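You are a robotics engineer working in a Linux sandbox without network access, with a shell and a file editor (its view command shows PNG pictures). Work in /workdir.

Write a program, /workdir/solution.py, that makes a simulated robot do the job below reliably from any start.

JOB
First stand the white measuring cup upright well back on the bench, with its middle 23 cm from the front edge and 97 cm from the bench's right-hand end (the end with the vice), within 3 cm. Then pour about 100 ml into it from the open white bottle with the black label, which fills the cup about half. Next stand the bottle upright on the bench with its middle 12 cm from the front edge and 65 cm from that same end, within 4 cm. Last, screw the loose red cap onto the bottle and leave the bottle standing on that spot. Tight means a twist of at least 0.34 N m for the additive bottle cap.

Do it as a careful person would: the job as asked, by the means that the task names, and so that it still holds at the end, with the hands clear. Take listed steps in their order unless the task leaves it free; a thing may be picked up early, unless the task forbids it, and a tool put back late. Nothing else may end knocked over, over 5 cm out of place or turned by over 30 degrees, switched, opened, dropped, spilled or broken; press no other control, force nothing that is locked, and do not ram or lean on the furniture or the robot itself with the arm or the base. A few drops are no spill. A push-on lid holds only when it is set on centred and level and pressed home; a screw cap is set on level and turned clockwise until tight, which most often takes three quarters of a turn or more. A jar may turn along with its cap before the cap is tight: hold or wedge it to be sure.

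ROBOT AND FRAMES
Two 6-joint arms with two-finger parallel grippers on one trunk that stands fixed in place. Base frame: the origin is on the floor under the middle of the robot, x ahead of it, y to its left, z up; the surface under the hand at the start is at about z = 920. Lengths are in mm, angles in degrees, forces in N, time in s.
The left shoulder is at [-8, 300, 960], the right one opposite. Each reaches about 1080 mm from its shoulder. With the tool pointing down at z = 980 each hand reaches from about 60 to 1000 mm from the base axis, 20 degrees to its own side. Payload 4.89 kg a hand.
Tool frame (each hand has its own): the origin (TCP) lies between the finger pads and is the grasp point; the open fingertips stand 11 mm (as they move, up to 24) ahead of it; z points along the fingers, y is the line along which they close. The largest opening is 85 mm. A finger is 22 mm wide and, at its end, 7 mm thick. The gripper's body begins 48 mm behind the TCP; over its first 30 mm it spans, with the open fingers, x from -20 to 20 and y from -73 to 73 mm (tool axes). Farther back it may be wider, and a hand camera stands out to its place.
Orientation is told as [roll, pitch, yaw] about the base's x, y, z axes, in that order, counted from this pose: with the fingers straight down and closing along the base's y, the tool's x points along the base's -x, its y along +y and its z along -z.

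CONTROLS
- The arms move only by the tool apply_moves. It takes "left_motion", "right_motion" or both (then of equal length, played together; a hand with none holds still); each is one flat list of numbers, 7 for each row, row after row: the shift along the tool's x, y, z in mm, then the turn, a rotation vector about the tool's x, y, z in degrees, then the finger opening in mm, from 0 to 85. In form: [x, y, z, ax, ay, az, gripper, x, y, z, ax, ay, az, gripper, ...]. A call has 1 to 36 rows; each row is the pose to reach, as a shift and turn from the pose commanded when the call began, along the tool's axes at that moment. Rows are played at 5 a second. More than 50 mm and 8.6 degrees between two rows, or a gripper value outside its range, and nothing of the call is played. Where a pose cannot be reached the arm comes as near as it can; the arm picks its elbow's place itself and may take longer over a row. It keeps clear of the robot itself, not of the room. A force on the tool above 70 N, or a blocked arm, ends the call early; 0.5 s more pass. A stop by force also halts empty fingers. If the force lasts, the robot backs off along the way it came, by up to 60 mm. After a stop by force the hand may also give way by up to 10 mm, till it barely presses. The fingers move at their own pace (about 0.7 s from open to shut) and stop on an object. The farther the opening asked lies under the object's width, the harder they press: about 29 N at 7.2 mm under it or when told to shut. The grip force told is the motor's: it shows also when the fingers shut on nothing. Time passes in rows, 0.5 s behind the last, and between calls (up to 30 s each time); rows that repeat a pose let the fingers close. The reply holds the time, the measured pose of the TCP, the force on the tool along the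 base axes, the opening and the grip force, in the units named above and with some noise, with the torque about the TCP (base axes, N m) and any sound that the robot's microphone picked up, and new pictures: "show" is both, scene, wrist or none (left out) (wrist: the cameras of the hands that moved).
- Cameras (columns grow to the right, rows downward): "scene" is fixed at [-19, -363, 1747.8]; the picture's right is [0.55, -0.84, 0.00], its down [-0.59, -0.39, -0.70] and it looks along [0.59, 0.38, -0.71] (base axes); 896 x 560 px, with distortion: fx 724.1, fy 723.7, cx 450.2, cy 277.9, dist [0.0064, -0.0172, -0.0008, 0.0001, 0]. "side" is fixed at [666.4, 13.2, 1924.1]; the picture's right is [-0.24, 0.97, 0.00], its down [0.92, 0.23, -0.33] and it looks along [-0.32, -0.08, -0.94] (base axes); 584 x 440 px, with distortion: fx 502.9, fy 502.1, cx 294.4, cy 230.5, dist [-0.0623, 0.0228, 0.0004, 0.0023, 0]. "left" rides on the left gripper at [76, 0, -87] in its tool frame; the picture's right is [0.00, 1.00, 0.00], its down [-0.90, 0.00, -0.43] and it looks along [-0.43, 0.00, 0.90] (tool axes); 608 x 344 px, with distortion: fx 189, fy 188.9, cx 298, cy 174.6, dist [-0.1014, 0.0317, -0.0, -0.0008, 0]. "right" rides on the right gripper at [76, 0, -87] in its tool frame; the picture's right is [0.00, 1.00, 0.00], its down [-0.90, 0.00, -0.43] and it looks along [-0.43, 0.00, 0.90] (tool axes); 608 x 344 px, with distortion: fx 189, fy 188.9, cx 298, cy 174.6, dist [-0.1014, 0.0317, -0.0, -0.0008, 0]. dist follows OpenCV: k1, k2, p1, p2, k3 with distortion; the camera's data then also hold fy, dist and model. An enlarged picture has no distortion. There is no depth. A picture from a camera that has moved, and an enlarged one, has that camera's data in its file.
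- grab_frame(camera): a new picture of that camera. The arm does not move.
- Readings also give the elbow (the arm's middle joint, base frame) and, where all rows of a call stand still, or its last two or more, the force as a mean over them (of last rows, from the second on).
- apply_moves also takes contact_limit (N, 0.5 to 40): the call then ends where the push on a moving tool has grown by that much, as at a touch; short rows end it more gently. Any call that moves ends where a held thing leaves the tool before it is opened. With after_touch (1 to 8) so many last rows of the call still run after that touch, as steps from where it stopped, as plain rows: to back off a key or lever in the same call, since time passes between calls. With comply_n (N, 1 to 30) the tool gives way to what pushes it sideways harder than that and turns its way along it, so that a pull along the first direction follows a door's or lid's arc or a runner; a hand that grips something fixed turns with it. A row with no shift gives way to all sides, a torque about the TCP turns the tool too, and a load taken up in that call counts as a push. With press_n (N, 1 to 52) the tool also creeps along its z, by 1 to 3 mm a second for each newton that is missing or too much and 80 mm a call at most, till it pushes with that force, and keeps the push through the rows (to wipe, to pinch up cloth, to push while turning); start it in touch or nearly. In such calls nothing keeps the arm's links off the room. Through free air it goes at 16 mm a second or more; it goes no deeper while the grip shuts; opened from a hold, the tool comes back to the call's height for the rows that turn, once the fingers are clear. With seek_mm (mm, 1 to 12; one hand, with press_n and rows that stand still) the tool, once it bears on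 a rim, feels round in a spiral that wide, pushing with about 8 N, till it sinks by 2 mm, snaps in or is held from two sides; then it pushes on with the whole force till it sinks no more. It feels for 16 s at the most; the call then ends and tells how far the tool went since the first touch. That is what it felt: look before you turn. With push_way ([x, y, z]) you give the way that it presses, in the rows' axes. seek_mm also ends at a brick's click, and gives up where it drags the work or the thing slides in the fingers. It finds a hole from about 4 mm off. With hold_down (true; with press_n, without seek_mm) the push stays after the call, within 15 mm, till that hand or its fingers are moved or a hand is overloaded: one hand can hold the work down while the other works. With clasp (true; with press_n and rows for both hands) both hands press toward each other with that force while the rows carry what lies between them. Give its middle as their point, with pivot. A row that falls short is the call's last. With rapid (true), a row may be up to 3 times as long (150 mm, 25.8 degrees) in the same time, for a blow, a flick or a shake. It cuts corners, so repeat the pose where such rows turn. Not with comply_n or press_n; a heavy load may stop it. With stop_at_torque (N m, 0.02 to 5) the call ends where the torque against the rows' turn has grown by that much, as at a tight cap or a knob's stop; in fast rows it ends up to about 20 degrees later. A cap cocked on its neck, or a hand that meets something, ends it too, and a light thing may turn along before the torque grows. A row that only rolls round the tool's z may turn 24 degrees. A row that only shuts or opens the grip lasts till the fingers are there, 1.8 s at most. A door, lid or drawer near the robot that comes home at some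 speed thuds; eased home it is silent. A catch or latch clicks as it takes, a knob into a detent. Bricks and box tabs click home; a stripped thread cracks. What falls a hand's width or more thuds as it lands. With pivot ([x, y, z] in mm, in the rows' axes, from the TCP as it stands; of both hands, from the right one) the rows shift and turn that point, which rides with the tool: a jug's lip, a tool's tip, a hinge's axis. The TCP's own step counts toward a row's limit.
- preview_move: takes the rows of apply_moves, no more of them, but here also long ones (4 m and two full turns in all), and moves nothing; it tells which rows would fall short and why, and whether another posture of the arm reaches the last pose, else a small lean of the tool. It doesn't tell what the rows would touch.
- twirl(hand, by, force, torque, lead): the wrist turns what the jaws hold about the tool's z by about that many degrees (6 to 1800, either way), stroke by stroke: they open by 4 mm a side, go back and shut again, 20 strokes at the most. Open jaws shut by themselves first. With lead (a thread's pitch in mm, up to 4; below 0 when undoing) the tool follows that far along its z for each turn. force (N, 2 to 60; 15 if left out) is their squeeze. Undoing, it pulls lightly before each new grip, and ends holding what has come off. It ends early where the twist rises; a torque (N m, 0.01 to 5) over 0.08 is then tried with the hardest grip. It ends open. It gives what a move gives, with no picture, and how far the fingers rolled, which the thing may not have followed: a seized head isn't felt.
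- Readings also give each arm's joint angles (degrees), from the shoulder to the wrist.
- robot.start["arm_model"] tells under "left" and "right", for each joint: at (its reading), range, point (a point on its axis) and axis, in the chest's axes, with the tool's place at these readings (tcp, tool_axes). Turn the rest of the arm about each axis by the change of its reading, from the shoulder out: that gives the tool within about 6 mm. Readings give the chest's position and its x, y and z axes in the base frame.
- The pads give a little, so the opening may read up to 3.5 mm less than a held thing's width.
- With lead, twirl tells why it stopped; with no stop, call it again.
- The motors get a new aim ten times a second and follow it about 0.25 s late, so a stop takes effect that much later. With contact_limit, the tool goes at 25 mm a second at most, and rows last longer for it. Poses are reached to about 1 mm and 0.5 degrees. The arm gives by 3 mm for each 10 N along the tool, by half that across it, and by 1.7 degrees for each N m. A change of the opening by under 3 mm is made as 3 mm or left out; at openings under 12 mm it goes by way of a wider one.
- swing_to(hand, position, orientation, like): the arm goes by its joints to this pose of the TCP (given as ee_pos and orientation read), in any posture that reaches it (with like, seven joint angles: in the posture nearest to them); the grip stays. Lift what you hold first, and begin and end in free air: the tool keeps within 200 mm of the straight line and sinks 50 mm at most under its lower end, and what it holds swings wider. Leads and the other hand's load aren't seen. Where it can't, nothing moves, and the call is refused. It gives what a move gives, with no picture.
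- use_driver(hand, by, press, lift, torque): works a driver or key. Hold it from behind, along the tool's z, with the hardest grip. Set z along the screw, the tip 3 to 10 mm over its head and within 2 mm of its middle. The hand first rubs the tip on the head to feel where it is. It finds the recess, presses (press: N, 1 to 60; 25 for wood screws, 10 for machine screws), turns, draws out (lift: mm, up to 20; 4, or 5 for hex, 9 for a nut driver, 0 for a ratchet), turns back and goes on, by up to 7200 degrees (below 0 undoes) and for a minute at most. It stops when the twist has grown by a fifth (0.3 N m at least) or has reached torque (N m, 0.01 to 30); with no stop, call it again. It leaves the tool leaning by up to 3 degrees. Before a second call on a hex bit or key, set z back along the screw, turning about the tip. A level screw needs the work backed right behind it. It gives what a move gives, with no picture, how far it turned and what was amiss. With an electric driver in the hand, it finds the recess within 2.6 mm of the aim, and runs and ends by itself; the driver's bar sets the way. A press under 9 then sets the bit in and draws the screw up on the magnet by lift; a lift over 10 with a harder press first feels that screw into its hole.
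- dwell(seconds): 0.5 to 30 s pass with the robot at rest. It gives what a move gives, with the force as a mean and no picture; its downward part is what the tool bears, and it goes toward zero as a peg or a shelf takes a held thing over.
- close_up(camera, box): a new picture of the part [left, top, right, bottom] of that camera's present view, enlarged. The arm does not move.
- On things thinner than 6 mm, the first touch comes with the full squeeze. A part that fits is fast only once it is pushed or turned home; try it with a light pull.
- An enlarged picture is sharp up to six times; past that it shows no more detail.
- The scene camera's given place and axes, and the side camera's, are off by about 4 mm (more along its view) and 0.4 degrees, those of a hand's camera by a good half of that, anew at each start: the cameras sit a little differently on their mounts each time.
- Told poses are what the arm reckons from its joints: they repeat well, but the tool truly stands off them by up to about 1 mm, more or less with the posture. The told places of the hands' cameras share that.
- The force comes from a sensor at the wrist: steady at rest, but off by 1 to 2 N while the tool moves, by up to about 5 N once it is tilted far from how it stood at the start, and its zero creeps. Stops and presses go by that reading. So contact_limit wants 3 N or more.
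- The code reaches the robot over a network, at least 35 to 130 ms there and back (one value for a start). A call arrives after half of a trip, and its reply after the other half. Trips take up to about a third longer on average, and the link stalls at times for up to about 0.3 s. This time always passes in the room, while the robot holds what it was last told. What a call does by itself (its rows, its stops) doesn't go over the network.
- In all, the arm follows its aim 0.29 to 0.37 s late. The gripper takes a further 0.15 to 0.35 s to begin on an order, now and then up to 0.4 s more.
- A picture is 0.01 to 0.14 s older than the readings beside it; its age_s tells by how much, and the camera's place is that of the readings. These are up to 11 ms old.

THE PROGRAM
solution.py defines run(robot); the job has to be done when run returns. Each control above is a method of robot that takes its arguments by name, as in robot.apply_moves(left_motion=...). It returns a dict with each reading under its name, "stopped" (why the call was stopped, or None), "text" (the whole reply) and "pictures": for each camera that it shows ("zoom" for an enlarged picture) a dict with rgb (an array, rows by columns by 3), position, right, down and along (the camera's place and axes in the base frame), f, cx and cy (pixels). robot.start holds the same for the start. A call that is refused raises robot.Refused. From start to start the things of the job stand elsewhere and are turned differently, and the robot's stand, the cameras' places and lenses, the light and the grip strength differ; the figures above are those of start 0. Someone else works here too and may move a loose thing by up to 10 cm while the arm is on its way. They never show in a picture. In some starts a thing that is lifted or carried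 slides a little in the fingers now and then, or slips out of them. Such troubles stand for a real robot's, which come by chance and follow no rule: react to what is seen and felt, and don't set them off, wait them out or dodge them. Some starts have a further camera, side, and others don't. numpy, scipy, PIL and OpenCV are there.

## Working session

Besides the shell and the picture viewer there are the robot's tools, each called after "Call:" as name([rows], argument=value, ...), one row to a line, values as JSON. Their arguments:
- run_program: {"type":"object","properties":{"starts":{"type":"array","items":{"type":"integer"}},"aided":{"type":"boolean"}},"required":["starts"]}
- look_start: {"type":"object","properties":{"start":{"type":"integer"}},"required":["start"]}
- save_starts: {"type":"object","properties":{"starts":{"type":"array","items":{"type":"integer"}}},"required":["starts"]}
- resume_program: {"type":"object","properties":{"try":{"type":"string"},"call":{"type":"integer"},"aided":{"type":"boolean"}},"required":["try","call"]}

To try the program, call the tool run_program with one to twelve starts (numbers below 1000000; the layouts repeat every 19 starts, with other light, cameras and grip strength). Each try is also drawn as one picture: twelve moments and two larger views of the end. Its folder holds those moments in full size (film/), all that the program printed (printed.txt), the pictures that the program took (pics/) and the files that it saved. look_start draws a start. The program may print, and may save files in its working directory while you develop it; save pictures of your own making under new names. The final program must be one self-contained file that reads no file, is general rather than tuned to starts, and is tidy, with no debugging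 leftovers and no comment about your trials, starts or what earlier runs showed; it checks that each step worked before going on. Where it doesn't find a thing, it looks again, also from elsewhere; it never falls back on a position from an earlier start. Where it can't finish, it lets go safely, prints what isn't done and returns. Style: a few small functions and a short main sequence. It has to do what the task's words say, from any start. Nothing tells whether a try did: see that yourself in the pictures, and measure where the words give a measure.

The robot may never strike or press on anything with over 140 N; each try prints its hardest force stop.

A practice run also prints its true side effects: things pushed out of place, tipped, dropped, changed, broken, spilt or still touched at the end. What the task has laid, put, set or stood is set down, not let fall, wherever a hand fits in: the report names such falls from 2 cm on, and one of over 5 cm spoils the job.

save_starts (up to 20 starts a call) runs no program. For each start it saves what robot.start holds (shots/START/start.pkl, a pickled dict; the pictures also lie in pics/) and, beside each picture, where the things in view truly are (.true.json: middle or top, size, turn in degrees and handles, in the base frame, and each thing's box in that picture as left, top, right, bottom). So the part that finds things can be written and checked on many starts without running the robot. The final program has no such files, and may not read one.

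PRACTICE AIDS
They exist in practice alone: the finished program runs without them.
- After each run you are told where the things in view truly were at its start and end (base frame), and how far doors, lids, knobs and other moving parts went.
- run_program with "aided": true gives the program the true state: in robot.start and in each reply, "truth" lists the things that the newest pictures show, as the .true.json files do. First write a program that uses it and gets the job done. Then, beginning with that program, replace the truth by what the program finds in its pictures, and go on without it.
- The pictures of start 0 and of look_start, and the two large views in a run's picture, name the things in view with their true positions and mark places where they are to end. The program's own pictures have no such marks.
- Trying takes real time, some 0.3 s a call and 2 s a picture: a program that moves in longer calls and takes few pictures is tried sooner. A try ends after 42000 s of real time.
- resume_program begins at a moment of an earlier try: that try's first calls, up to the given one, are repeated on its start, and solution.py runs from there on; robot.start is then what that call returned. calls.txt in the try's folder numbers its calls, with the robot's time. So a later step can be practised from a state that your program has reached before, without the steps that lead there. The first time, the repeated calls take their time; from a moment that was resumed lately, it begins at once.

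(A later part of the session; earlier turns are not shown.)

View /workdir/pics/m_scene0.png

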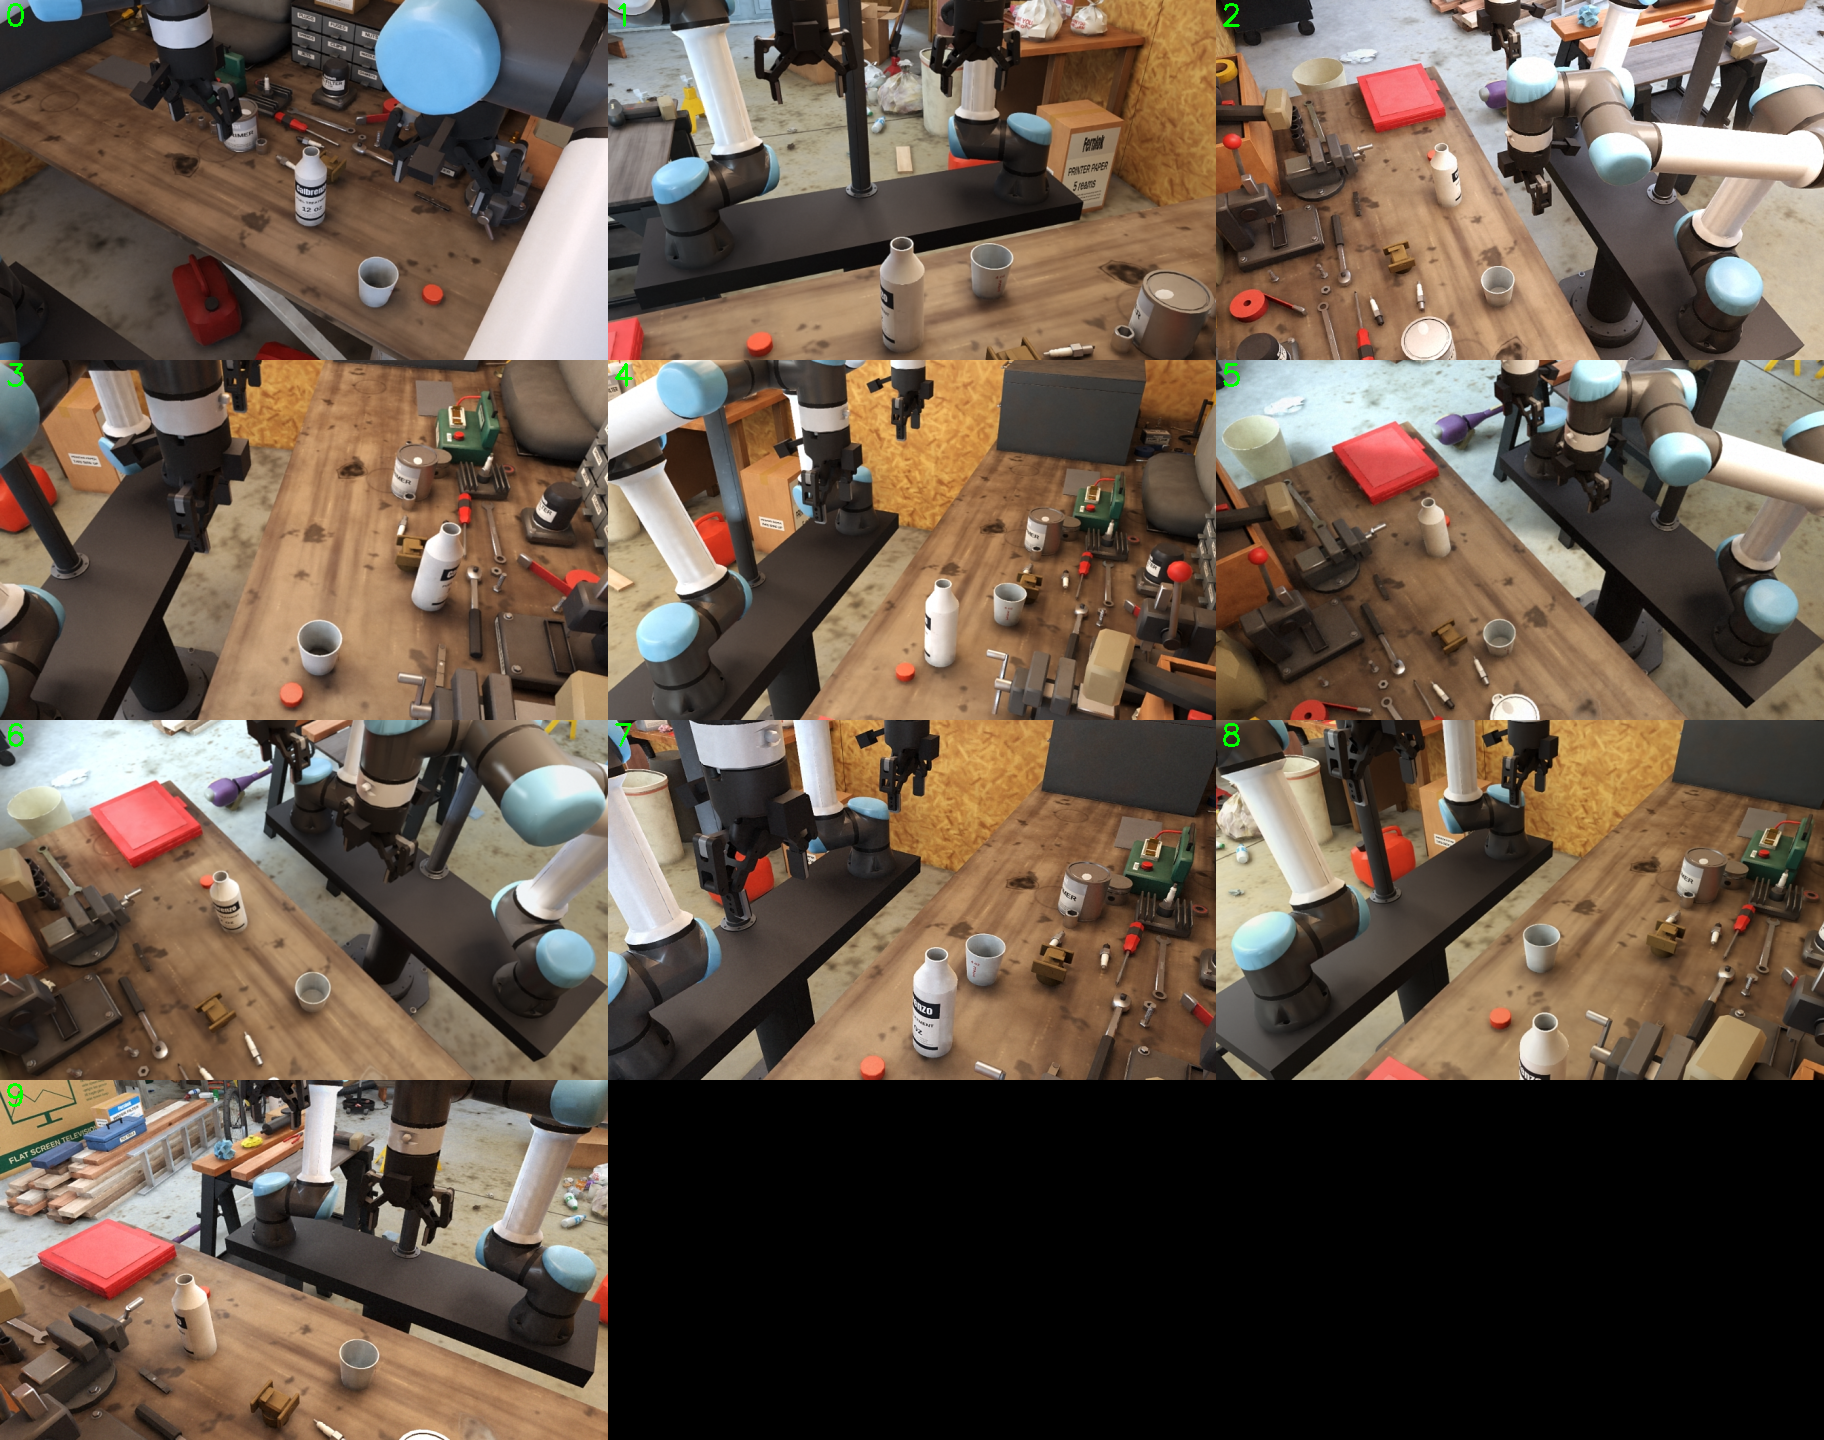

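View /workdir/pics/m_right0.png

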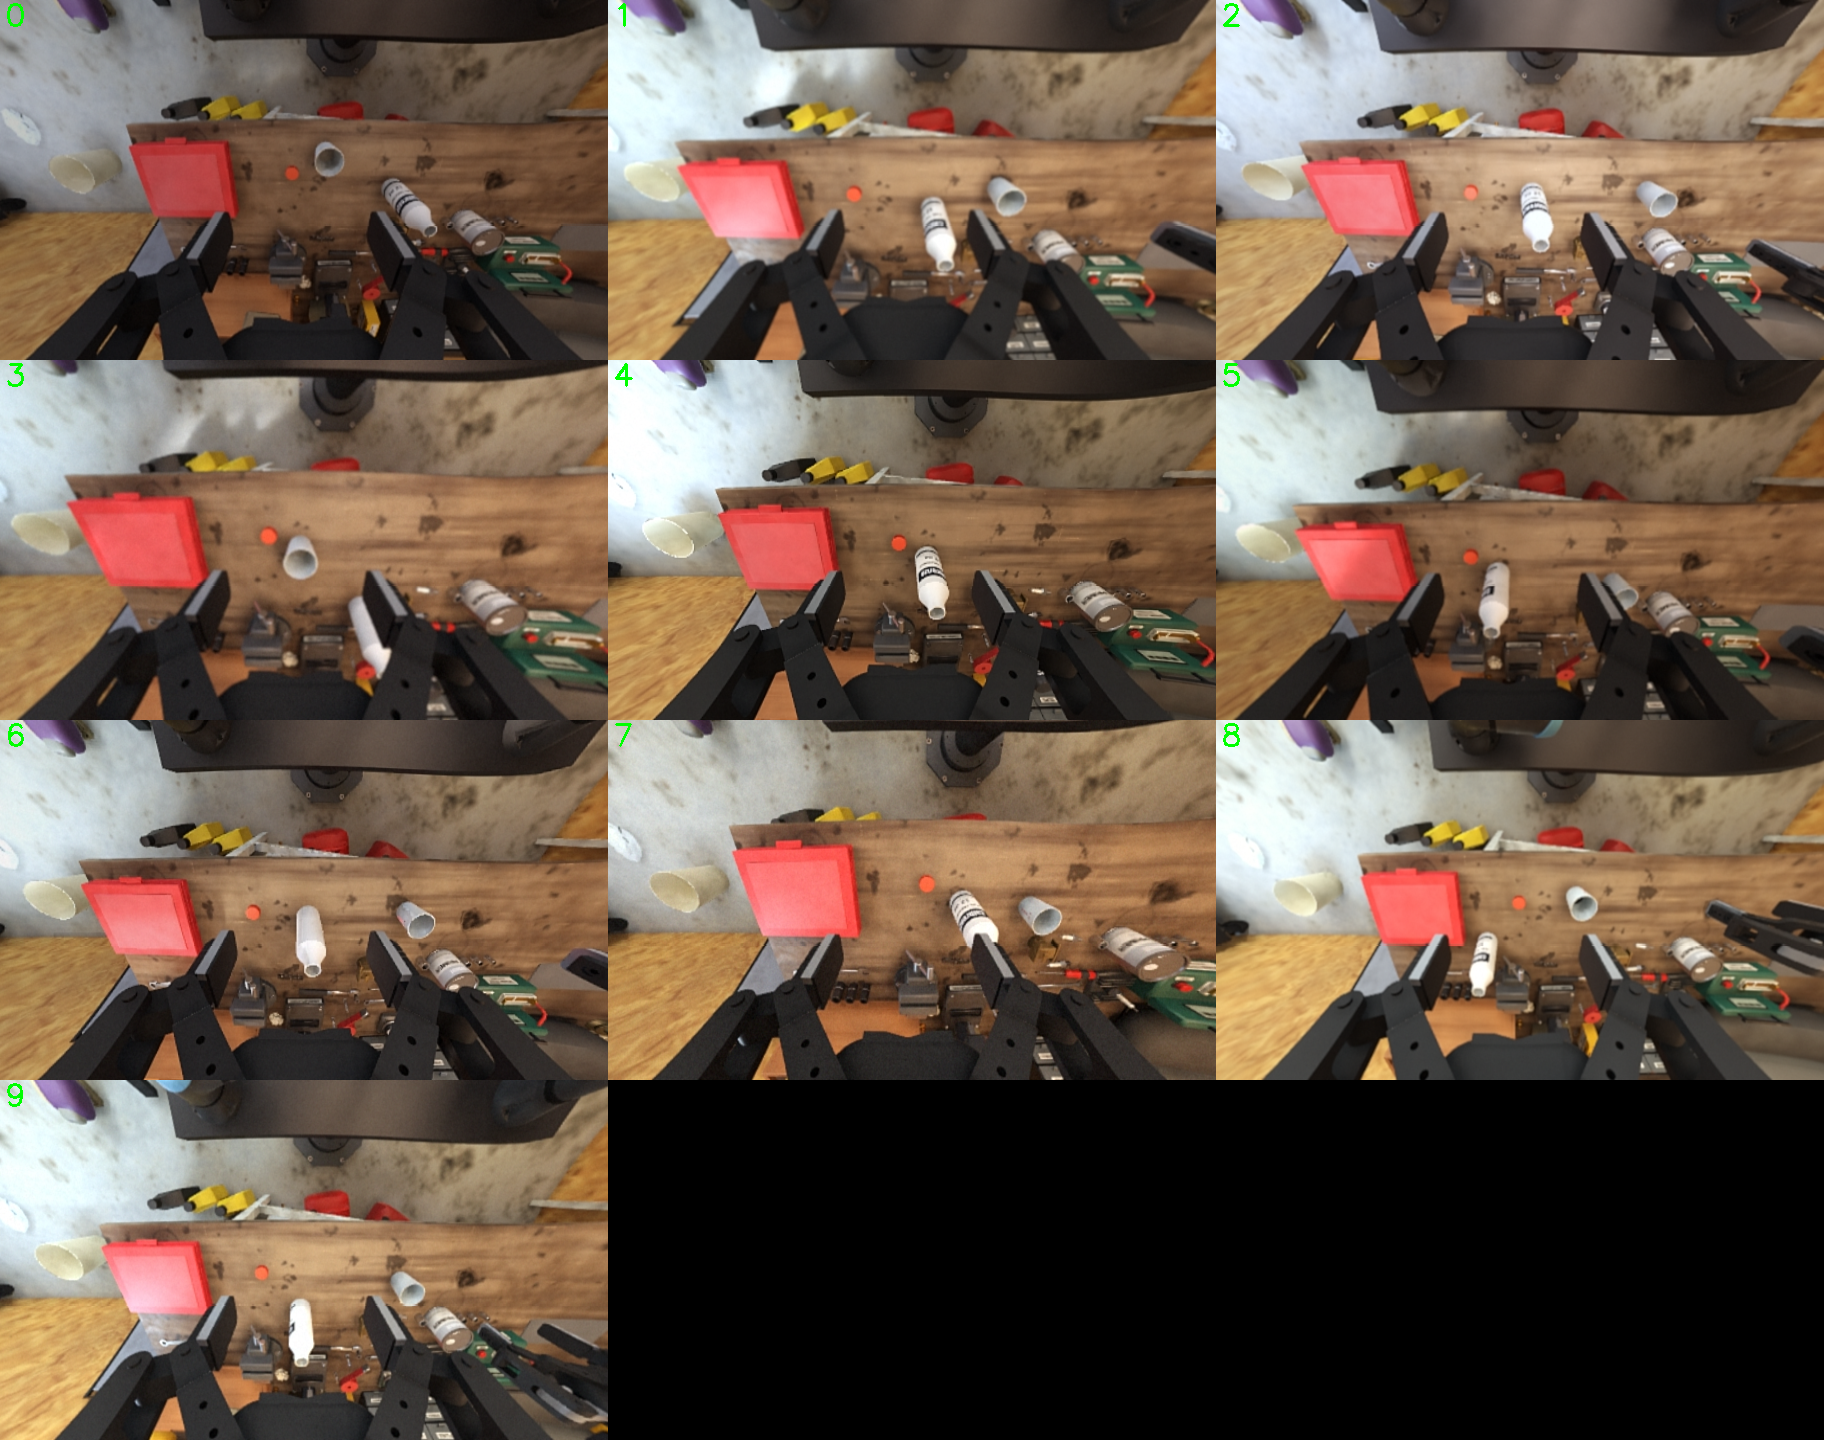

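View /workdir/pics/m_right1.png

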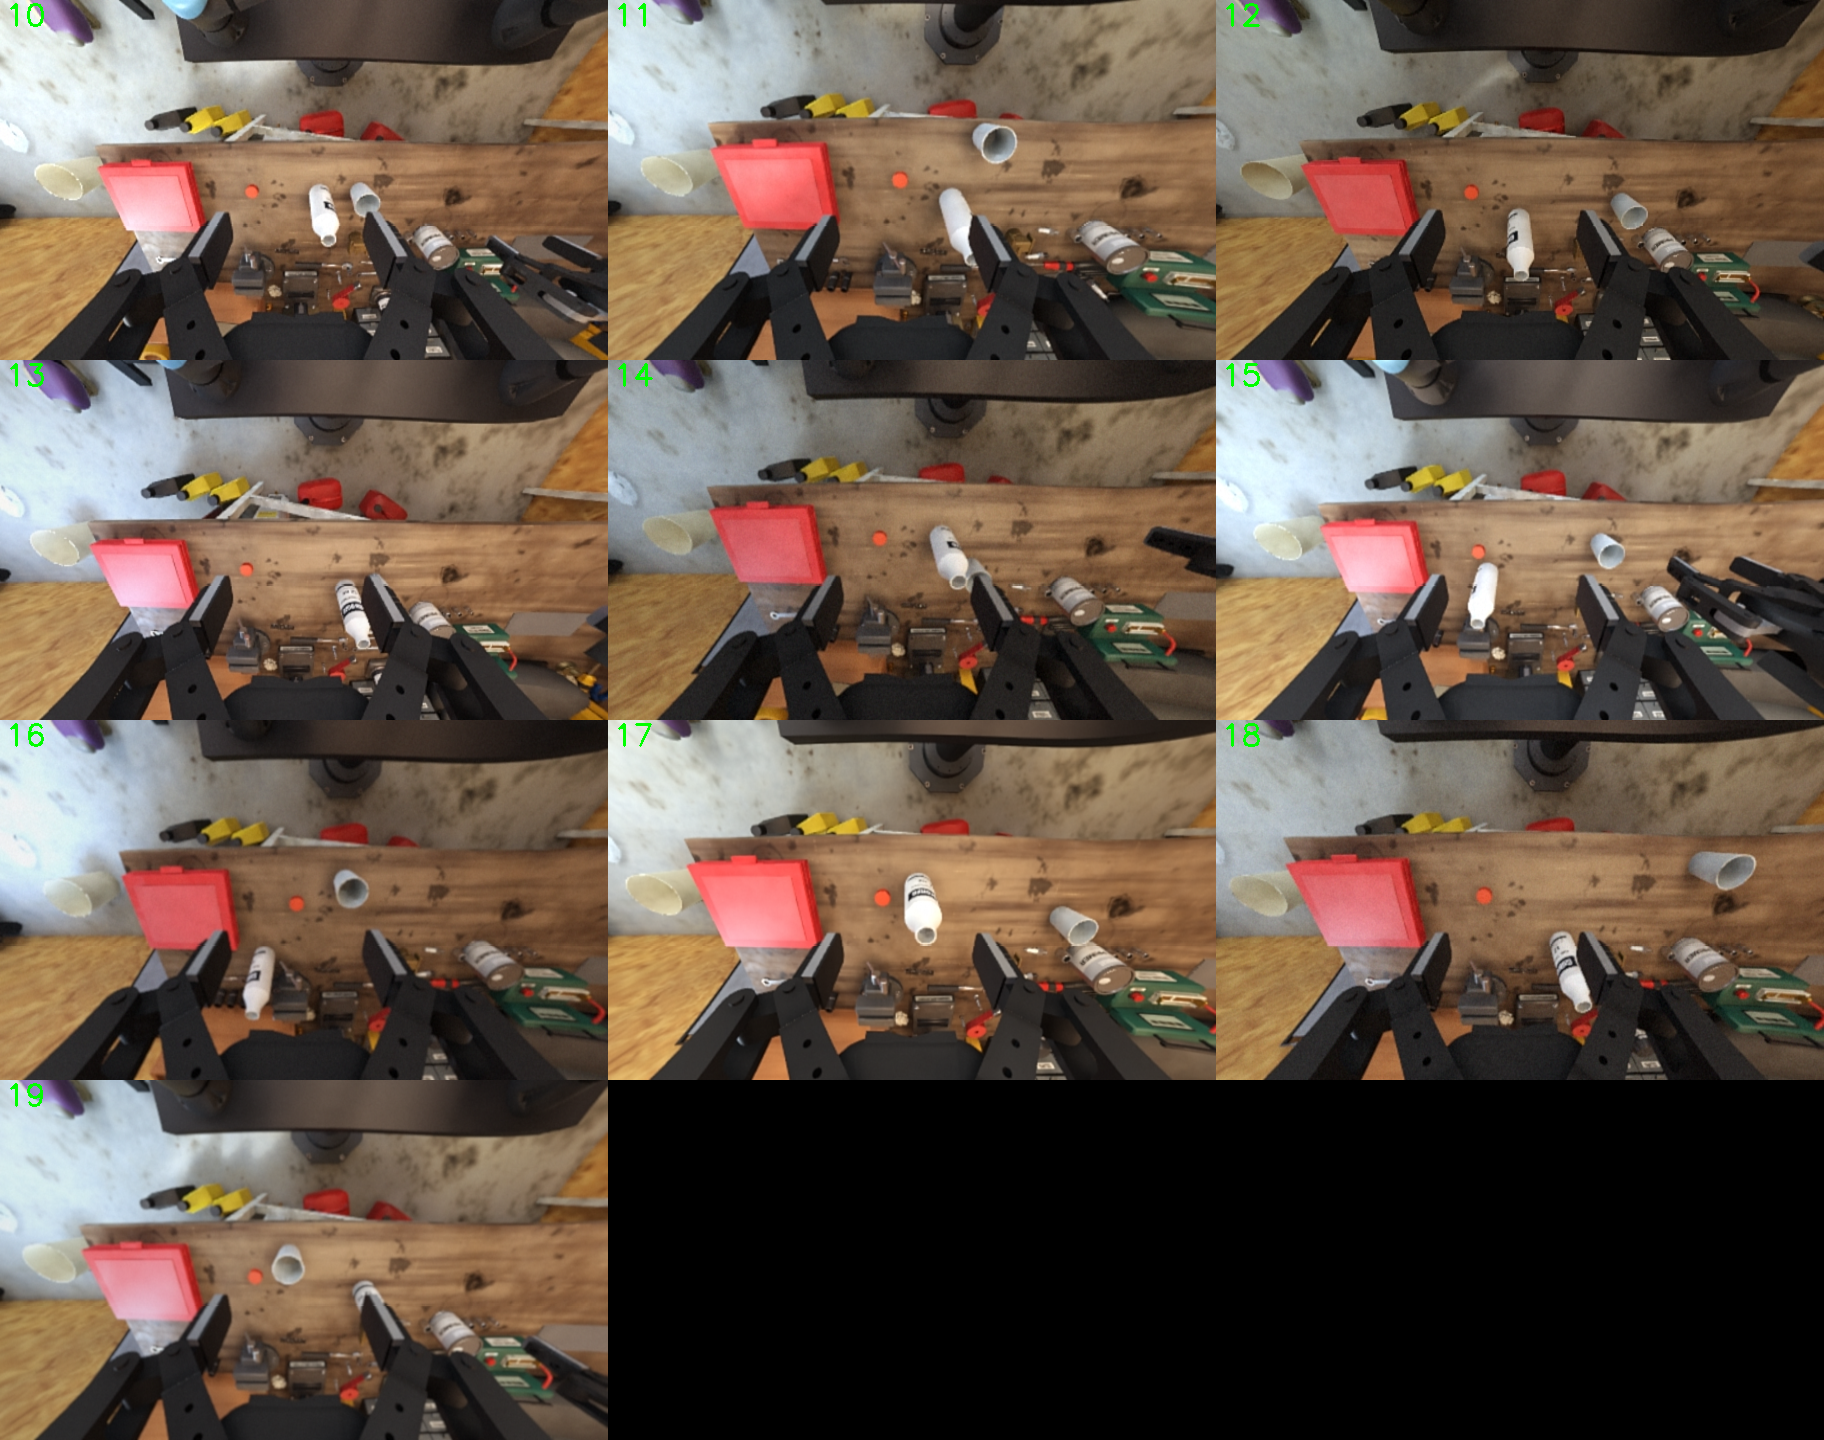

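Call:
look_start(start=11)

```text
clock: 0.0
left_ee_pos: [383.3, 60.5, 1230.4]
left_orientation: [0.2, 0.0, -0.1]
left_ft_force: [0.0, 0.0, 0.0]
left_ft_torque: [0.0, 0.0, 0.0]
left_width: 85.2
left_grip_force: 0.1
left_joint angles: [32.0, -2.2, 0.0, 79.2, 76.9, 90.2, 31.9]
left_elbow: [42.1, 422.9, 1385.1]
right_ee_pos: [448.8, -336.0, 1273.3]
right_orientation: [0.0, 0.0, 0.0]
right_ft_force: [0.0, 0.0, 0.0]
right_ft_torque: [0.0, 0.0, 0.0]
right_width: 85.2
right_grip_force: 0.0
right_joint angles: [-7.5, -12.5, 0.0, 81.5, 69.0, 90.0, -7.5]
right_elbow: [-29.9, -401.0, 1374.9]
chest position: [-0.1, -0.0, 960.1]
chest axes: [[1.0, 0.0, 0.0], [0.0, 1.0, 0.0], [0.0, 0.0, 1.0]]
pictures: runs/002_start11/pics/000_scene.png, runs/002_start11/pics/000_right.png, runs/002_start11/pics/000_left.png, runs/002_start11/pics/000_side.png
```

```bash
mkdir -p /workdir/dev; cd /workdir; cat > dev/common.py <<'E'
import pickle,json,numpy as np,cv2
np.set_printoptions(precision=2,suppress=True,linewidth=160)
def load(i): return pickle.load(open(f'/workdir/shots/{i}/start.pkl','rb'))
def truth(i):
    s=load(i);T={}
    for c in s['pictures']:
        for t in json.load(open(f'/workdir/shots/{i}/pics/000_{c}.true.json'))['things']:
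            if 'centre' in t or t['name'] not in T: T[t['name']]=t
    return T
def loadpic(path):
    p=json.load(open(path[:-4]+'.json'))
    p={k:(np.array(v) if isinstance(v,list) else v) for k,v in p.items()}
    p['rgb']=cv2.imread(path)[:,:,::-1].copy()
    return p
def project(p,P):
    d=np.asarray(P,float)-p['position']
    z=d@p['along']; x=d@p['right']/z; y=d@p['down']/z
    k1,k2,p1,p2,k3=p.get('dist',np.zeros(5))
    r=x*x+y*y; g=1+r*(k1+r*(k2+r*k3))
    u=x*g+2*p1*x*y+p2*(r+2*x*x); v=y*g+p1*(r+2*y*y)+2*p2*x*y
    out=np.stack([u*p['f']+p['cx'],v*p.get('fy',p['f'])+p['cy']],-1)
    out[z<=1]=-1000
    return out
def ortho(p,z=920,x=(250,900),y=(-900,600),res=1):
    X,Y=np.meshgrid(np.arange(x[1],x[0],-res),np.arange(y[1],y[0],-res),indexing='ij')
    uv=project(p,np.stack([X,Y,X*0+z],-1)).astype(np.float32)
    return cv2.remap(p['rgb'],uv[...,0],uv[...,1],cv2.INTER_CUBIC)
E
cd dev; python3 -c "
from common import *
ims=[]
for i,c in [(1,'right'),(1,'side'),(11,'right')]:
    im=ortho(load(i)['pictures'][c])
    for x in (380,430): cv2.line(im,(0,900-x),(100,900-x),(0,255,0));cv2.line(im,(1300,900-x),(1500,900-x),(0,255,0))
    for y in (-770,-820): cv2.line(im,(600-y,300),(600-y,650),(0,255,0))
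    ims.append(im)
cv2.imwrite('../pics/o.png',cv2.resize(np.vstack(ims)[:,:,::-1],None,fx=.7,fy=.7,interpolation=cv2.INTER_AREA))
"
```

```text
(no output)
```

View /workdir/pics/o.png

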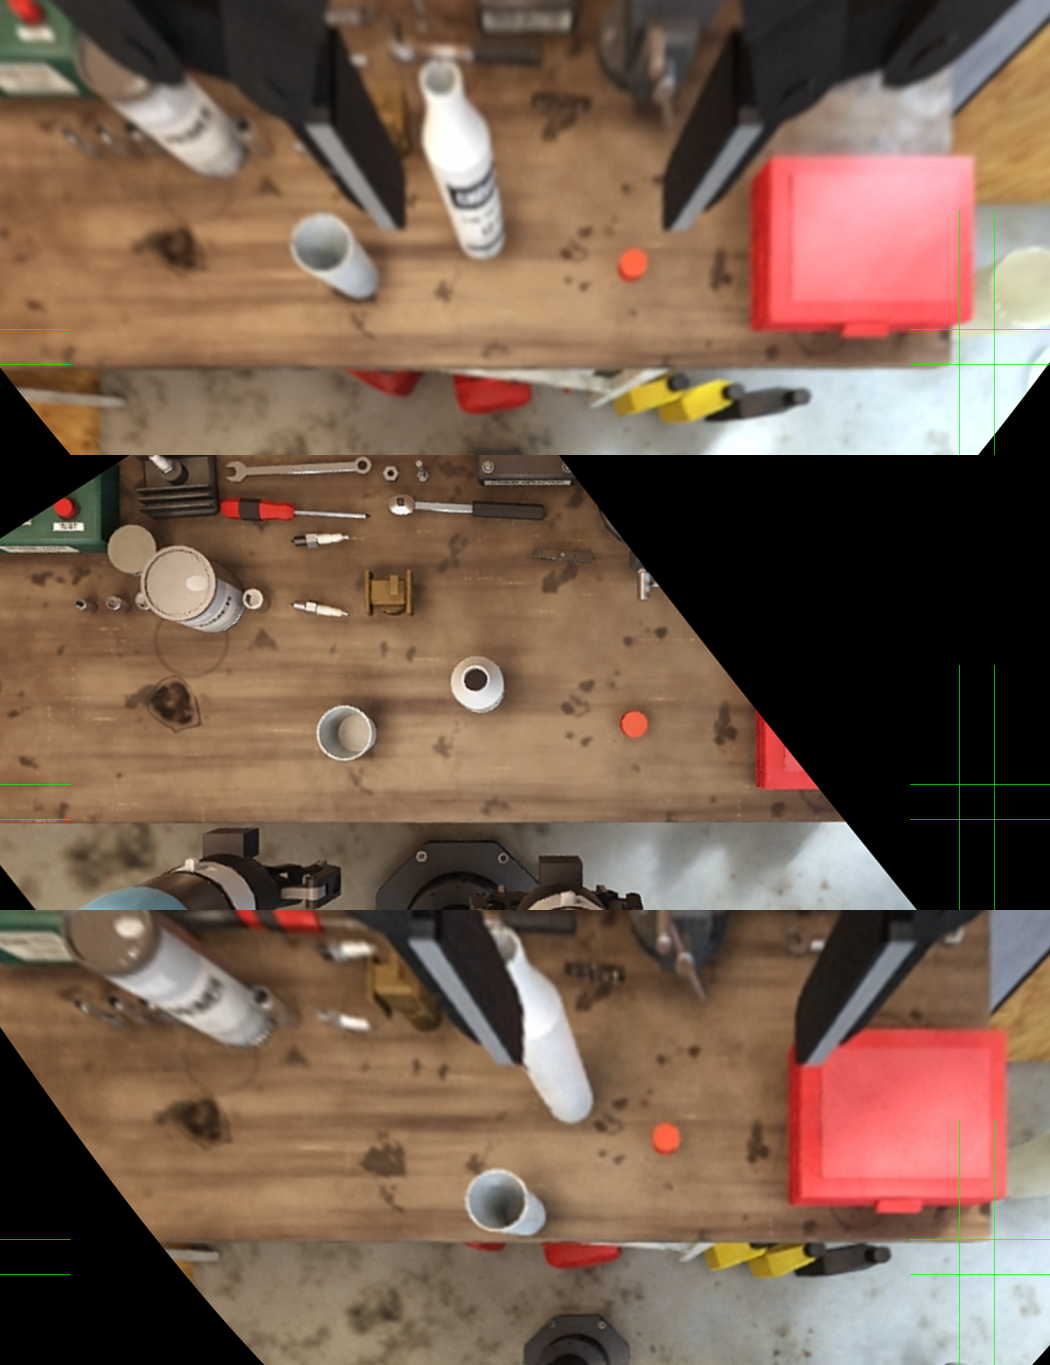

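View /workdir/runs/002_start11/pics/000_scene.png

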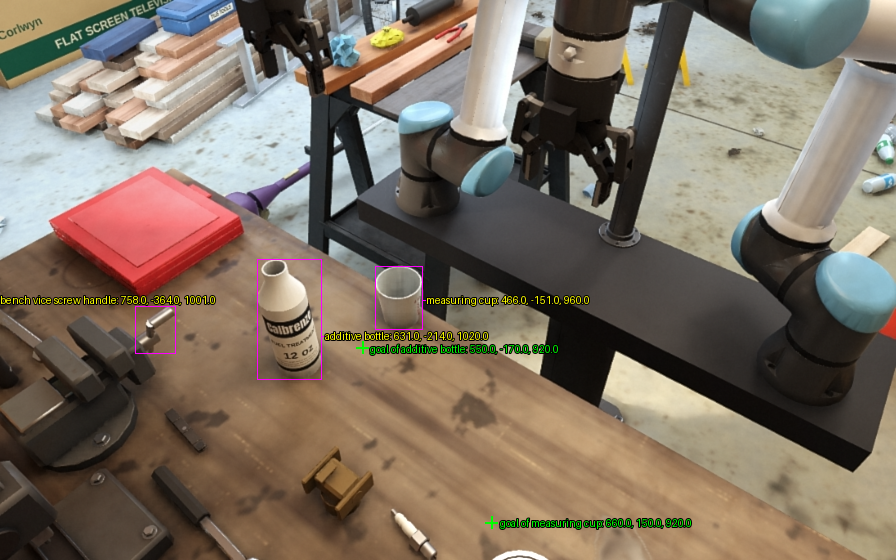

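```bash
cd /workdir; cat > dev/lib0.py <<'E'
import numpy as np, cv2, pickle, os
from scipy.spatial.transform import Rotation as Rot
np.set_printoptions(precision=2,suppress=True,linewidth=160)
UP=np.array([0,0,1.]); DOWN0=np.diag([-1.,1,-1])
def rot(axis,deg): return Rot.from_rotvec(np.radians(deg)*np.asarray(axis,float)).as_matrix()
def down(yaw=0,tilt=0): return rot(UP,yaw)@rot([0,1,0],-tilt)@DOWN0
def level(h,pitch=0):
    return rot(UP,h)@rot([0,1,0],pitch)@np.array([[0,0,1.],[0,-1,0],[1,0,0]])
def euler(R): 
    import warnings
    with warnings.catch_warnings():
        warnings.simplefilter('ignore')
        return Rot.from_matrix(R@DOWN0).as_euler('xyz',degrees=True)
def ik(hand,p,R,flip):
    m=np.diag([1,1 if hand=='right' else -1,1.])
    p=m@p; z=m@R[:,2]; x=m@R[:,0]
    w=p-242*z-[60,-420,960]
    d=np.hypot(w[0],w[1])
    if d<135: return None
    h=np.arctan2(w[1],w[0])-np.arcsin(134/d)
    f=np.array([np.cos(h),np.sin(h),0]); n=np.cross(UP,f)
    a=np.cross(z,n); a=a/np.linalg.norm(a)*(-1 if flip else 1)
    u,v=(w-100*a)@f,(w-100*a)[2]
    c=(u*u+v*v-425**2-392**2)/(2*425*392)
    if abs(c)>1: return None
    e=np.arccos(c); s=np.arctan2(u,v)-np.arctan2(392*np.sin(e),425+392*c)
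    phi=np.arctan2(-a[2],a@f)
    q6=np.arctan2(z@np.cross(n,a),z@n); q7=np.arctan2(np.cross(-a,x)@z,-a@x)
    q=np.degrees([h,s,0,e,s+e-phi,q6,q7]); q[4]=(q[4]+76)%360-76
    return q
class Rig:
    def __init__(s,robot):
        s.r=robot; s.s=robot.start; s.grip={h:(85 if s.s[h+'_width']>84 else 0) for h in('left','right')}
    def call(s,name,**k):
        s.s=getattr(s.r,name)(**k); return s.s
    def pose(s,h):
        return np.array(s.s[h+'_ee_pos']),Rot.from_euler('xyz',s.s[h+'_orientation'],degrees=True).as_matrix()@DOWN0
    def rows(s,h,poses,**k):
        for i in range(0,len(poses),36):
            p0,R0=s.pose(h) if i==0 else poses[i-1]
            rows=[]
            for p,R in poses[i:i+36]:
                rows+= [*(R0.T@(p-p0)),*Rot.from_matrix(R0.T@R).as_rotvec(degrees=True),s.grip[h]]
            s.call('apply_moves',**{h+'_motion':[float(v) for v in rows]},**k)
            if s.s['stopped']: print('STOP',h,s.s['stopped']); break
        return s.s
    def move(s,h,p=None,R=None,speed=150,turn=30,hold=0,**k):
        p0,R0=s.pose(h); p=p0 if p is None else np.array(p,float); R=R0 if R is None else R
        rv=Rot.from_matrix(R0.T@R).as_rotvec()
        n=int(max(np.linalg.norm(p-p0)/speed*5,np.degrees(np.linalg.norm(rv))/turn*5))+1
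        return s.rows(h,[(p0+(p-p0)*t,R0@Rot.from_rotvec(rv*t).as_matrix()) for t in list(np.arange(1,n+1)/n)+[1]*hold],**k)
    def jaws(s,h,w,n=2):
        s.grip[h]=w; return s.rows(h,[s.pose(h)]*n)
    def swing(s,h,p,R,flip):
        q=ik(h,np.array(p,float),R,flip)
        return s.call('swing_to',hand=h,position=[float(v) for v in p],orientation=[float(v) for v in euler(R)],like=[float(v) for v in q])
    def pic(s,cam): return s.r.grab_frame(camera=cam)['pictures'][cam]
    def zoom(s,cam,P,rad):
        p=dict(s.r.start['pictures'][cam]) if cam in('scene','side') else s.campose(cam)
        c=project(p,np.array([P],float))[0]; r=rad*p['f']/np.linalg.norm(P-p['position'])
        H,W=p['rgb'].shape[:2]
        box=[max(0,c[0]-r),max(0,c[1]-r),min(W,c[0]+r),min(H,c[1]+r)]
        return s.r.close_up(camera=cam,box=[int(v) for v in box])['pictures']['zoom']
    def campose(s,h):
        p,R=s.pose(h); c=dict(s.r.start['pictures'][h])
        c.update(position=p+R@[76,0,-87],right=R[:,1],down=R@[-.903,0,-.43],along=R@[-.43,0,.903]); return c
    def show(s,h,tag=''):
        print(tag,s.s['clock'],h,s.s[h+'_ee_pos'],s.s[h+'_orientation'],'F',s.s[h+'_ft_force'],'T',s.s[h+'_ft_torque'],'w',s.s[h+'_width'],s.s[h+'_grip_force'],'q',s.s[h+'_joint angles'])
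def project(p,P):
    d=np.asarray(P,float)-p['position']
    z=d@p['along']; x=d@p['right']/z; y=d@p['down']/z
    k1,k2,p1,p2,k3=p.get('dist',np.zeros(5))
    r=x*x+y*y; g=1+r*(k1+r*(k2+r*k3))
    u=x*g+2*p1*x*y+p2*(r+2*x*x); v=y*g+p1*(r+2*y*y)+2*p2*x*y
    return np.stack([u*p['f']+p['cx'],v*p.get('fy',p['f'])+p['cy']],-1)
def tr(s,name):
    t=s['truth']
    for x in (t['things'] if isinstance(t,dict) else t):
        if x['name']==name: return x
E
cat > dev/e1.py <<'E'
def run(robot):
    g=Rig(robot); print(os.getcwd(), os.path.exists('/workdir/dev/lib0.py'))
    print(robot.start['truth'])
    for h in('left','right'): print(ik(h,*g.pose(h),False),g.s[h+'_joint angles'])
    cup=np.array(tr(g.s,'measuring cup')['centre']); bot=np.array(tr(g.s,'additive bottle')['centre']); cap=np.array(tr(g.s,'additive bottle cap')['centre'])
    for c in('scene','side'):
        for P,r in((cup,60),(bot,120),(cap,40)):
            z=g.zoom(c,P,r); print({k:(v if k!='rgb' else v.shape) for k,v in z.items()})
    print(g.call('dwell',seconds=2)['text'])
    g.move('left',[450,400,1200]); print(g.s['text'])
    g.move('right',[450,-250,1250]); g.show('right')
    p=np.array([480,-120,1250.]); R=level(0)
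    print(ik('right',p,R,True))
    print(g.swing('right',p,R,True)['text'])
    g.pic('right')
    g.move('right',[bot[0]-130,bot[1],1250],level(0)); g.show('right'); g.pic('right')
    g.move('right',[bot[0]-130,bot[1],1020],level(0)); g.show('right'); g.pic('right')
    g.zoom('right',bot,130); g.zoom('right',bot+[0,0,80],40)
    g.move('left',[cup[0],cup[1]+60,1100]); g.pic('left'); g.zoom('left',cup,70)
    print(g.call('dwell',seconds=2)['text'])
E
cat dev/lib0.py dev/e1.py > solution.py
```

```text
(no output)
```

Call:
run_program(starts=[1], aided=true)

```text
start 1: the program ran to its end; ended at 22 s after 21 calls; force stops 0; side effects: none; picture: runs/003_start1/film.png
truly, at the start (base frame, mm): measuring cup middle [508.0, 94.0, 960.0], turned 92.0 degrees; long workbench top [830.0, 450.0, 920.0], turned -180.0 degrees; additive bottle middle [569.0, -84.0, 1020.0], turned -35.0 degrees; additive bottle cap middle [520.0, -300.0, 929.0], turned 180.0 degrees
truly, at the end (base frame, mm): measuring cup middle [508.0, 94.0, 960.0], turned 92.0 degrees; long workbench top [830.0, 450.0, 920.0], turned -180.0 degrees; additive bottle middle [569.0, -84.0, 1020.0], turned -35.0 degrees; spark plug middle [683.0, 142.0, 930.0], turned -100.0 degrees; additive bottle cap middle [520.0, -300.0, 929.0], turned 180.0 degrees; socket middle [694.0, 230.0, 938.0], turned -88.0 degrees; carburettor middle [700.0, 40.0, 949.0], turned -90.0 degrees; paint tin middle [700.0, 300.0, 975.0], turned -90.0 degrees; sooty spark plug middle [783.0, 142.0, 930.0], turned -85.0 degrees; socket middle [693.0, 381.0, 937.0], turned -86.0 degrees; piece of chain middle [760.0, -200.0, 925.0], turned -95.0 degrees; bench vice screw handle middle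 [708.0, -314.0, 1001.0], turned to 840.0 degrees (shut 0.0, open 4800.0); screwdriver middle [821.0, 176.0, 931.0], turned -93.0 degrees; socket middle [690.0, 425.0, 937.0], turned -87.0 degrees; piston middle [759.0, 389.0, 946.0], turned -92.0 degrees; ratchet middle [826.0, -62.0, 934.0], turned -93.0 degrees
truly, parts that move: spark test button slides from 0 (shut) to 5 (open) mm: -0 at the start, -0 to -0 on the way, -0 at the end; bench vice screw handle turns from 0 (shut) to 4800 (open) degrees: 840 at the start, 840 to 840 on the way, 840 at the end; bench vice jaw slides from 0 (shut) to 80 (open) mm: 14 at the start, 14 to 14 on the way, 14 at the end
orce: 0.0
left_joint angles: [-17.3, -16.1, 0.0, 95.2, 79.0, 89.9, -17.3]
left_elbow: [-51.0, 378.0, 1367.7]
right_ee_pos: [353.1, -161.0, 1283.4]
right_orientation: [0.1, 0.0, 0.0]
right_ft_force: [0.1, -0.1, 0.5]
right_ft_torque: [0.0, 0.02, -0.01]
right_width: 85.3
right_grip_force: 0.0
right_joint angles: [21.3, -12.9, 0.0, 80.2, 67.4, 89.9, 21.4]
right_elbow: [-30.9, -447.9, 1374.1]
left joints allow a turn about the tool's z of: [150.0, -190.0]
chest position: [-0.1, 0.1, 959.9]
chest axes: [[1.0, 0.0, -0.0001], [0.0, 1.0, 0.0], [0.0001, 0.0, 1.0]]
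 7.7 right [450.0, -250.1, 1249.6] [0.2, 0.1, 0.0] F [0.0, -0.2, 1.0] T [0.01, 0.03, 0.0] w 85.3 0.0 q [5.1, -9.7, 0.0, 83.0, 73.2, 89.8, 5.1]
[  36.73   -9.32    0.    103.62    4.3  -126.73    0.  ]
clock: 12.8
left_ee_pos: [449.8, 400.2, 1200.1]
left_orientation: [0.0, 0.0, 0.0]
left_ft_force: [-0.1, -0.4, -0.2]
left_ft_torque: [0.06, -0.03, 0.0]
left_width: 85.3
left_grip_force: 0.1
left_joint angles: [-17.2, -16.2, 0.0, 95.3, 79.1, 90.0, -17.2]
left_elbow: [-51.0, 378.0, 1367.7]
right_ee_pos: [480.6, -119.7, 1249.8]
right_orientation: [-132.2, 90.0, 47.7]
right_ft_force: [-2.1, -0.3, 0.2]
right_ft_torque: [0.04, 0.05, -0.02]
right_width: 85.3
right_grip_force: 0.0
right_joint angles: [36.8, -9.2, 0.0, 103.6, 4.4, -126.8, 0.0]
right_elbow: [1.3, -455.0, 1380.1]
chest position: [-0.2, 0.1, 959.9]
chest axes: [[1.0, 0.0, 0.0], [0.0, 1.0, -0.0001], [0.0, 0.0001, 1.0]]
 14.0 right [438.4, -84.2, 1250.4] [-137.4, 90.0, 42.5] F [-2.0, -1.3, -0.3] T [0.06, -0.04, 0.12] w 85.3 0.0 q [46.3, -7.2, 0.0, 101.8, 4.7, -136.5, 0.0]
 16.4 right [438.5, -84.3, 1020.2] [-161.6, 89.7, 18.6] F [-2.2, 0.0, -0.4] T [0.03, -0.03, -0.06] w 85.3 0.1 q [46.1, 6.0, 0.0, 126.2, 42.7, -135.8, -0.2]
clock: 22.1
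left_ee_pos: [508.3, 154.0, 1099.5]
left_orientation: [0.0, 0.0, 0.0]
left_ft_force: [0.0, 0.5, 0.0]
left_mean force: [0.21, 0.53, -0.1]
left_ft_torque: [-0.05, -0.01, 0.0]
left_width: 85.3
left_grip_force: 0.0
left_joint angles: [15.8, 1.9, 0.0, 94.4, 96.3, 90.0, 15.8]
left_elbow: [72.0, 409.1, 1385.0]
right_ee_pos: [438.9, -84.5, 1019.9]
right_orientation: [-161.7, 89.8, 18.5]
right_ft_force: [-2.4, -0.4, -0.5]
right_mean force: [-2.36, -0.45, -0.39]
right_ft_torque: [0.03, -0.05, -0.01]
right_width: 85.3
right_grip_force: 0.1
right_joint angles: [46.0, 6.1, 0.0, 126.2, 42.5, -135.8, -0.1]
right_elbow: [86.0, -383.1, 1383.1]
chest position: [-0.2, 0.1, 959.9]
chest axes: [[1.0, 0.0, 0.0], [0.0, 1.0, 0.0], [0.0, 0.0, 1.0]]
```

```bash
cd /workdir; ls runs/003_start1 runs/003_start1/pics; head -c 3000 runs/003_start1/printed.txt; cat runs/003_start1/calls.txt | cut -c1-150 | head -8
cat > dev/mont.py <<'E'
import sys,cv2,numpy as np
def mont(files,out,w=440,h=330,n=4,label=True):
    ims=[]
    for f in files:
        im=cv2.imread(f) if isinstance(f,str) else f
        s=min(w/im.shape[1],h/im.shape[0]); im=cv2.resize(im,None,fx=s,fy=s,interpolation=cv2.INTER_AREA if s<1 else cv2.INTER_CUBIC)
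        c=np.zeros((h,w,3),np.uint8); c[:im.shape[0],:im.shape[1]]=im[:h,:w]
        if isinstance(f,str) and label: cv2.putText(c,f.split('/')[-1][:-4],(3,14),0,.5,(0,255,0),1)
        ims.append(c)
    while len(ims)%n: ims.append(np.zeros_like(ims[0]))
    cv2.imwrite(out,np.vstack([np.hstack(ims[i:i+n]) for i in range(0,len(ims),n)]))
if __name__=='__main__':
    mont(sys.argv[4:],'/workdir/pics/m.png',*map(int,sys.argv[1:4]))
E
python3 dev/mont.py 440 360 4 $(ls runs/003_start1/pics/*.png | grep -v 000_)
```

```text
runs/003_start1:
calls.txt
film
film.png
pics
printed.txt
solution.py

runs/003_start1/pics:
000_left.json
000_left.png
000_right.json
000_right.png
000_scene.json
000_scene.png
000_side.json
000_side.png
001_zoom.json
001_zoom.png
002_zoom.json
002_zoom.png
003_zoom.json
003_zoom.png
004_zoom.json
004_zoom.png
005_zoom.json
005_zoom.png
006_zoom.json
006_zoom.png
013_right.json
013_right.png
015_right.json
015_right.png
017_right.json
017_right.png
018_zoom.json
018_zoom.png
019_zoom.json
019_zoom.png
022_left.json
022_left.png
023_zoom.json
023_zoom.png
/workdir/runs/003_start1 True
[{'name': 'measuring cup', 'centre': [508.0, 94.0, 960.0], 'size': [72.0, 72.0, 80.0], 'yaw': 92.0, 'tilt': 0, 'foot_top_z': [920.0, 1000.0]}, {'name': 'long workbench', 'top': [830.0, 450.0, 920.0], 'size': [840.0, 2400.0], 'yaw': -180.0}, {'name': 'additive bottle', 'centre': [569.0, -84.0, 1020.0], 'size': [64.0, 64.0, 200.0], 'yaw': -35.0, 'tilt': 0, 'foot_top_z': [920.0, 1120.0]}, {'name': 'additive bottle cap', 'centre': [520.0, -300.0, 929.0], 'size': [37.0, 37.0, 18.0], 'yaw': 180.0, 'tilt': 0, 'foot_top_z': [920.0, 938.0]}]
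[27.88 -5.9   0.   76.6  70.7  90.   27.88] [27.9, -5.9, 0.0, 76.6, 70.7, 90.0, 27.9]
[ 21.37 -12.86   0.    80.2   67.38  89.91  21.37] [21.3, -12.9, 0.0, 80.2, 67.4, 89.9, 21.4]
{'position': array([1099.3, -241.9, 1563.2]), 'right': array([0.32, 0.95, 0.  ]), 'down': array([ 0.5 , -0.17, -0.85]), 'along': array([-0.81,  0.27, -0.52]), 'f': 4275.4, 'cx': -184.5, 'cy': -512.3, 'age_s': 0.031, 'rgb': (563, 896, 3)}
{'position': array([1099.3, -241.9, 1563.2]), 'right': array([0.32, 0.95, 0.  ]), 'down': array([ 0.5 , -0.17, -0.85]), 'along': array([-0.81,  0.27, -0.52]), 'f': 1873.1, 'cx': 494.5, 'cy': -139.9, 'age_s': 0.021, 'rgb': (563, 896, 3)}
{'position': array([1099.3, -241.9, 1563.2]), 'right': array([0.32, 0.95, 0.  ]), 'down': array([ 0.5 , -0.17, -0.85]), 'along': array([-0.81,  0.27, -0.52]), 'f': 6402.6, 'cx': 2398.5, 'cy': -1840.5, 'age_s': 0.034, 'rgb': (563, 896, 3)}
{'position': array([ 503.5, -119.6, 1957.4]), 'right': array([0.79, 0.61, 0.  ]), 'down': array([ 0.61, -0.78, -0.13]), 'along': array([-0.08,  0.1 , -0.99]), 'f': 3726.0, 'cx': -200.4, 'cy': 361.3, 'age_s': 0.045, 'rgb': (443, 584, 3)}
{'position': array([ 503.5, -119.6, 1957.4]), 'right': array([0.79, 0.61, 0.  ]), 'down': array([ 0.61, -0.78, -0.13]), 'along': array([-0.08,  0.1 , -0.99]), 'f': 1721.8, 'cx': 155.2, 'cy': -23.4, 'age_s': 0.015, 'rgb': (443, 584, 3)}
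{'position': array([ 503.5, -119.6, 1957.4]), 'right': array([0.79, 0.61, 0.  ]), 'down': array([ 0.61, -0.78, -0.13]), 'along': array([-0.08,  0.1 , -0.99]), 'f': 5636.2, 'cx': 845.7, 'cy': -1370.3, 'age_s': 0.032, 'rgb': (443, 584, 3)}
clock: 3.0
left_ee_pos: [374.1, 102.2, 1270.3]
left_orientation: [0.0, 0.0, 0.0]
left_ft_force: [-0.1, 0.3, 0.2]
left_mean force: [0.11, 0.13, 0.08]
left_ft_torque: [-0.05, -0.01, 0.0]
left_width: 85.3
left_grip_force: 0.1
left_joint angles: [27.9, -5.9, 0.0, 76.6, 70.7, 90.0, 27.9]
left_elbow: [18.1, 433.9, 1383.0]
right_ee_pos: [353.1, -161.0, 1283.4]
right_orientation: [0.1, 0.0, 0.0]
right_ft_force: [-0.6, -0.1, 0.0]
right_mean force: [-0.06, 0.01, 0.11]
right_ft_torque: [0.03, -0.08, 0.0]
right_width: 85.3
right_grip_force: 0.1
right_joint angles: [21.3, -12.9, 0.0, 80.2, 67.4, 89.9, 21.4]
right_elbow: [-30.9, -447.9, 1374.1]
chest position: [-0.2, 0.1, 959.9]
chest axes: [[1.0, 0.0, 0.0], [0.0, 1.0, 0.0], [0.0, 0.0, 1.0]]
clock: 6.0
left_ee_pos: [449.7, 400.0, 1200.2]
left_orientation: [-0.2, 0.1, 0.0]
left_f1 0.1 s close_up
2 0.2 s close_up
3 0.2 s close_up
4 0.3 s close_up
5 0.4 s close_up
6 0.5 s close_up
7 3.0 s dwell
8 6.0 s apply_moves
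```

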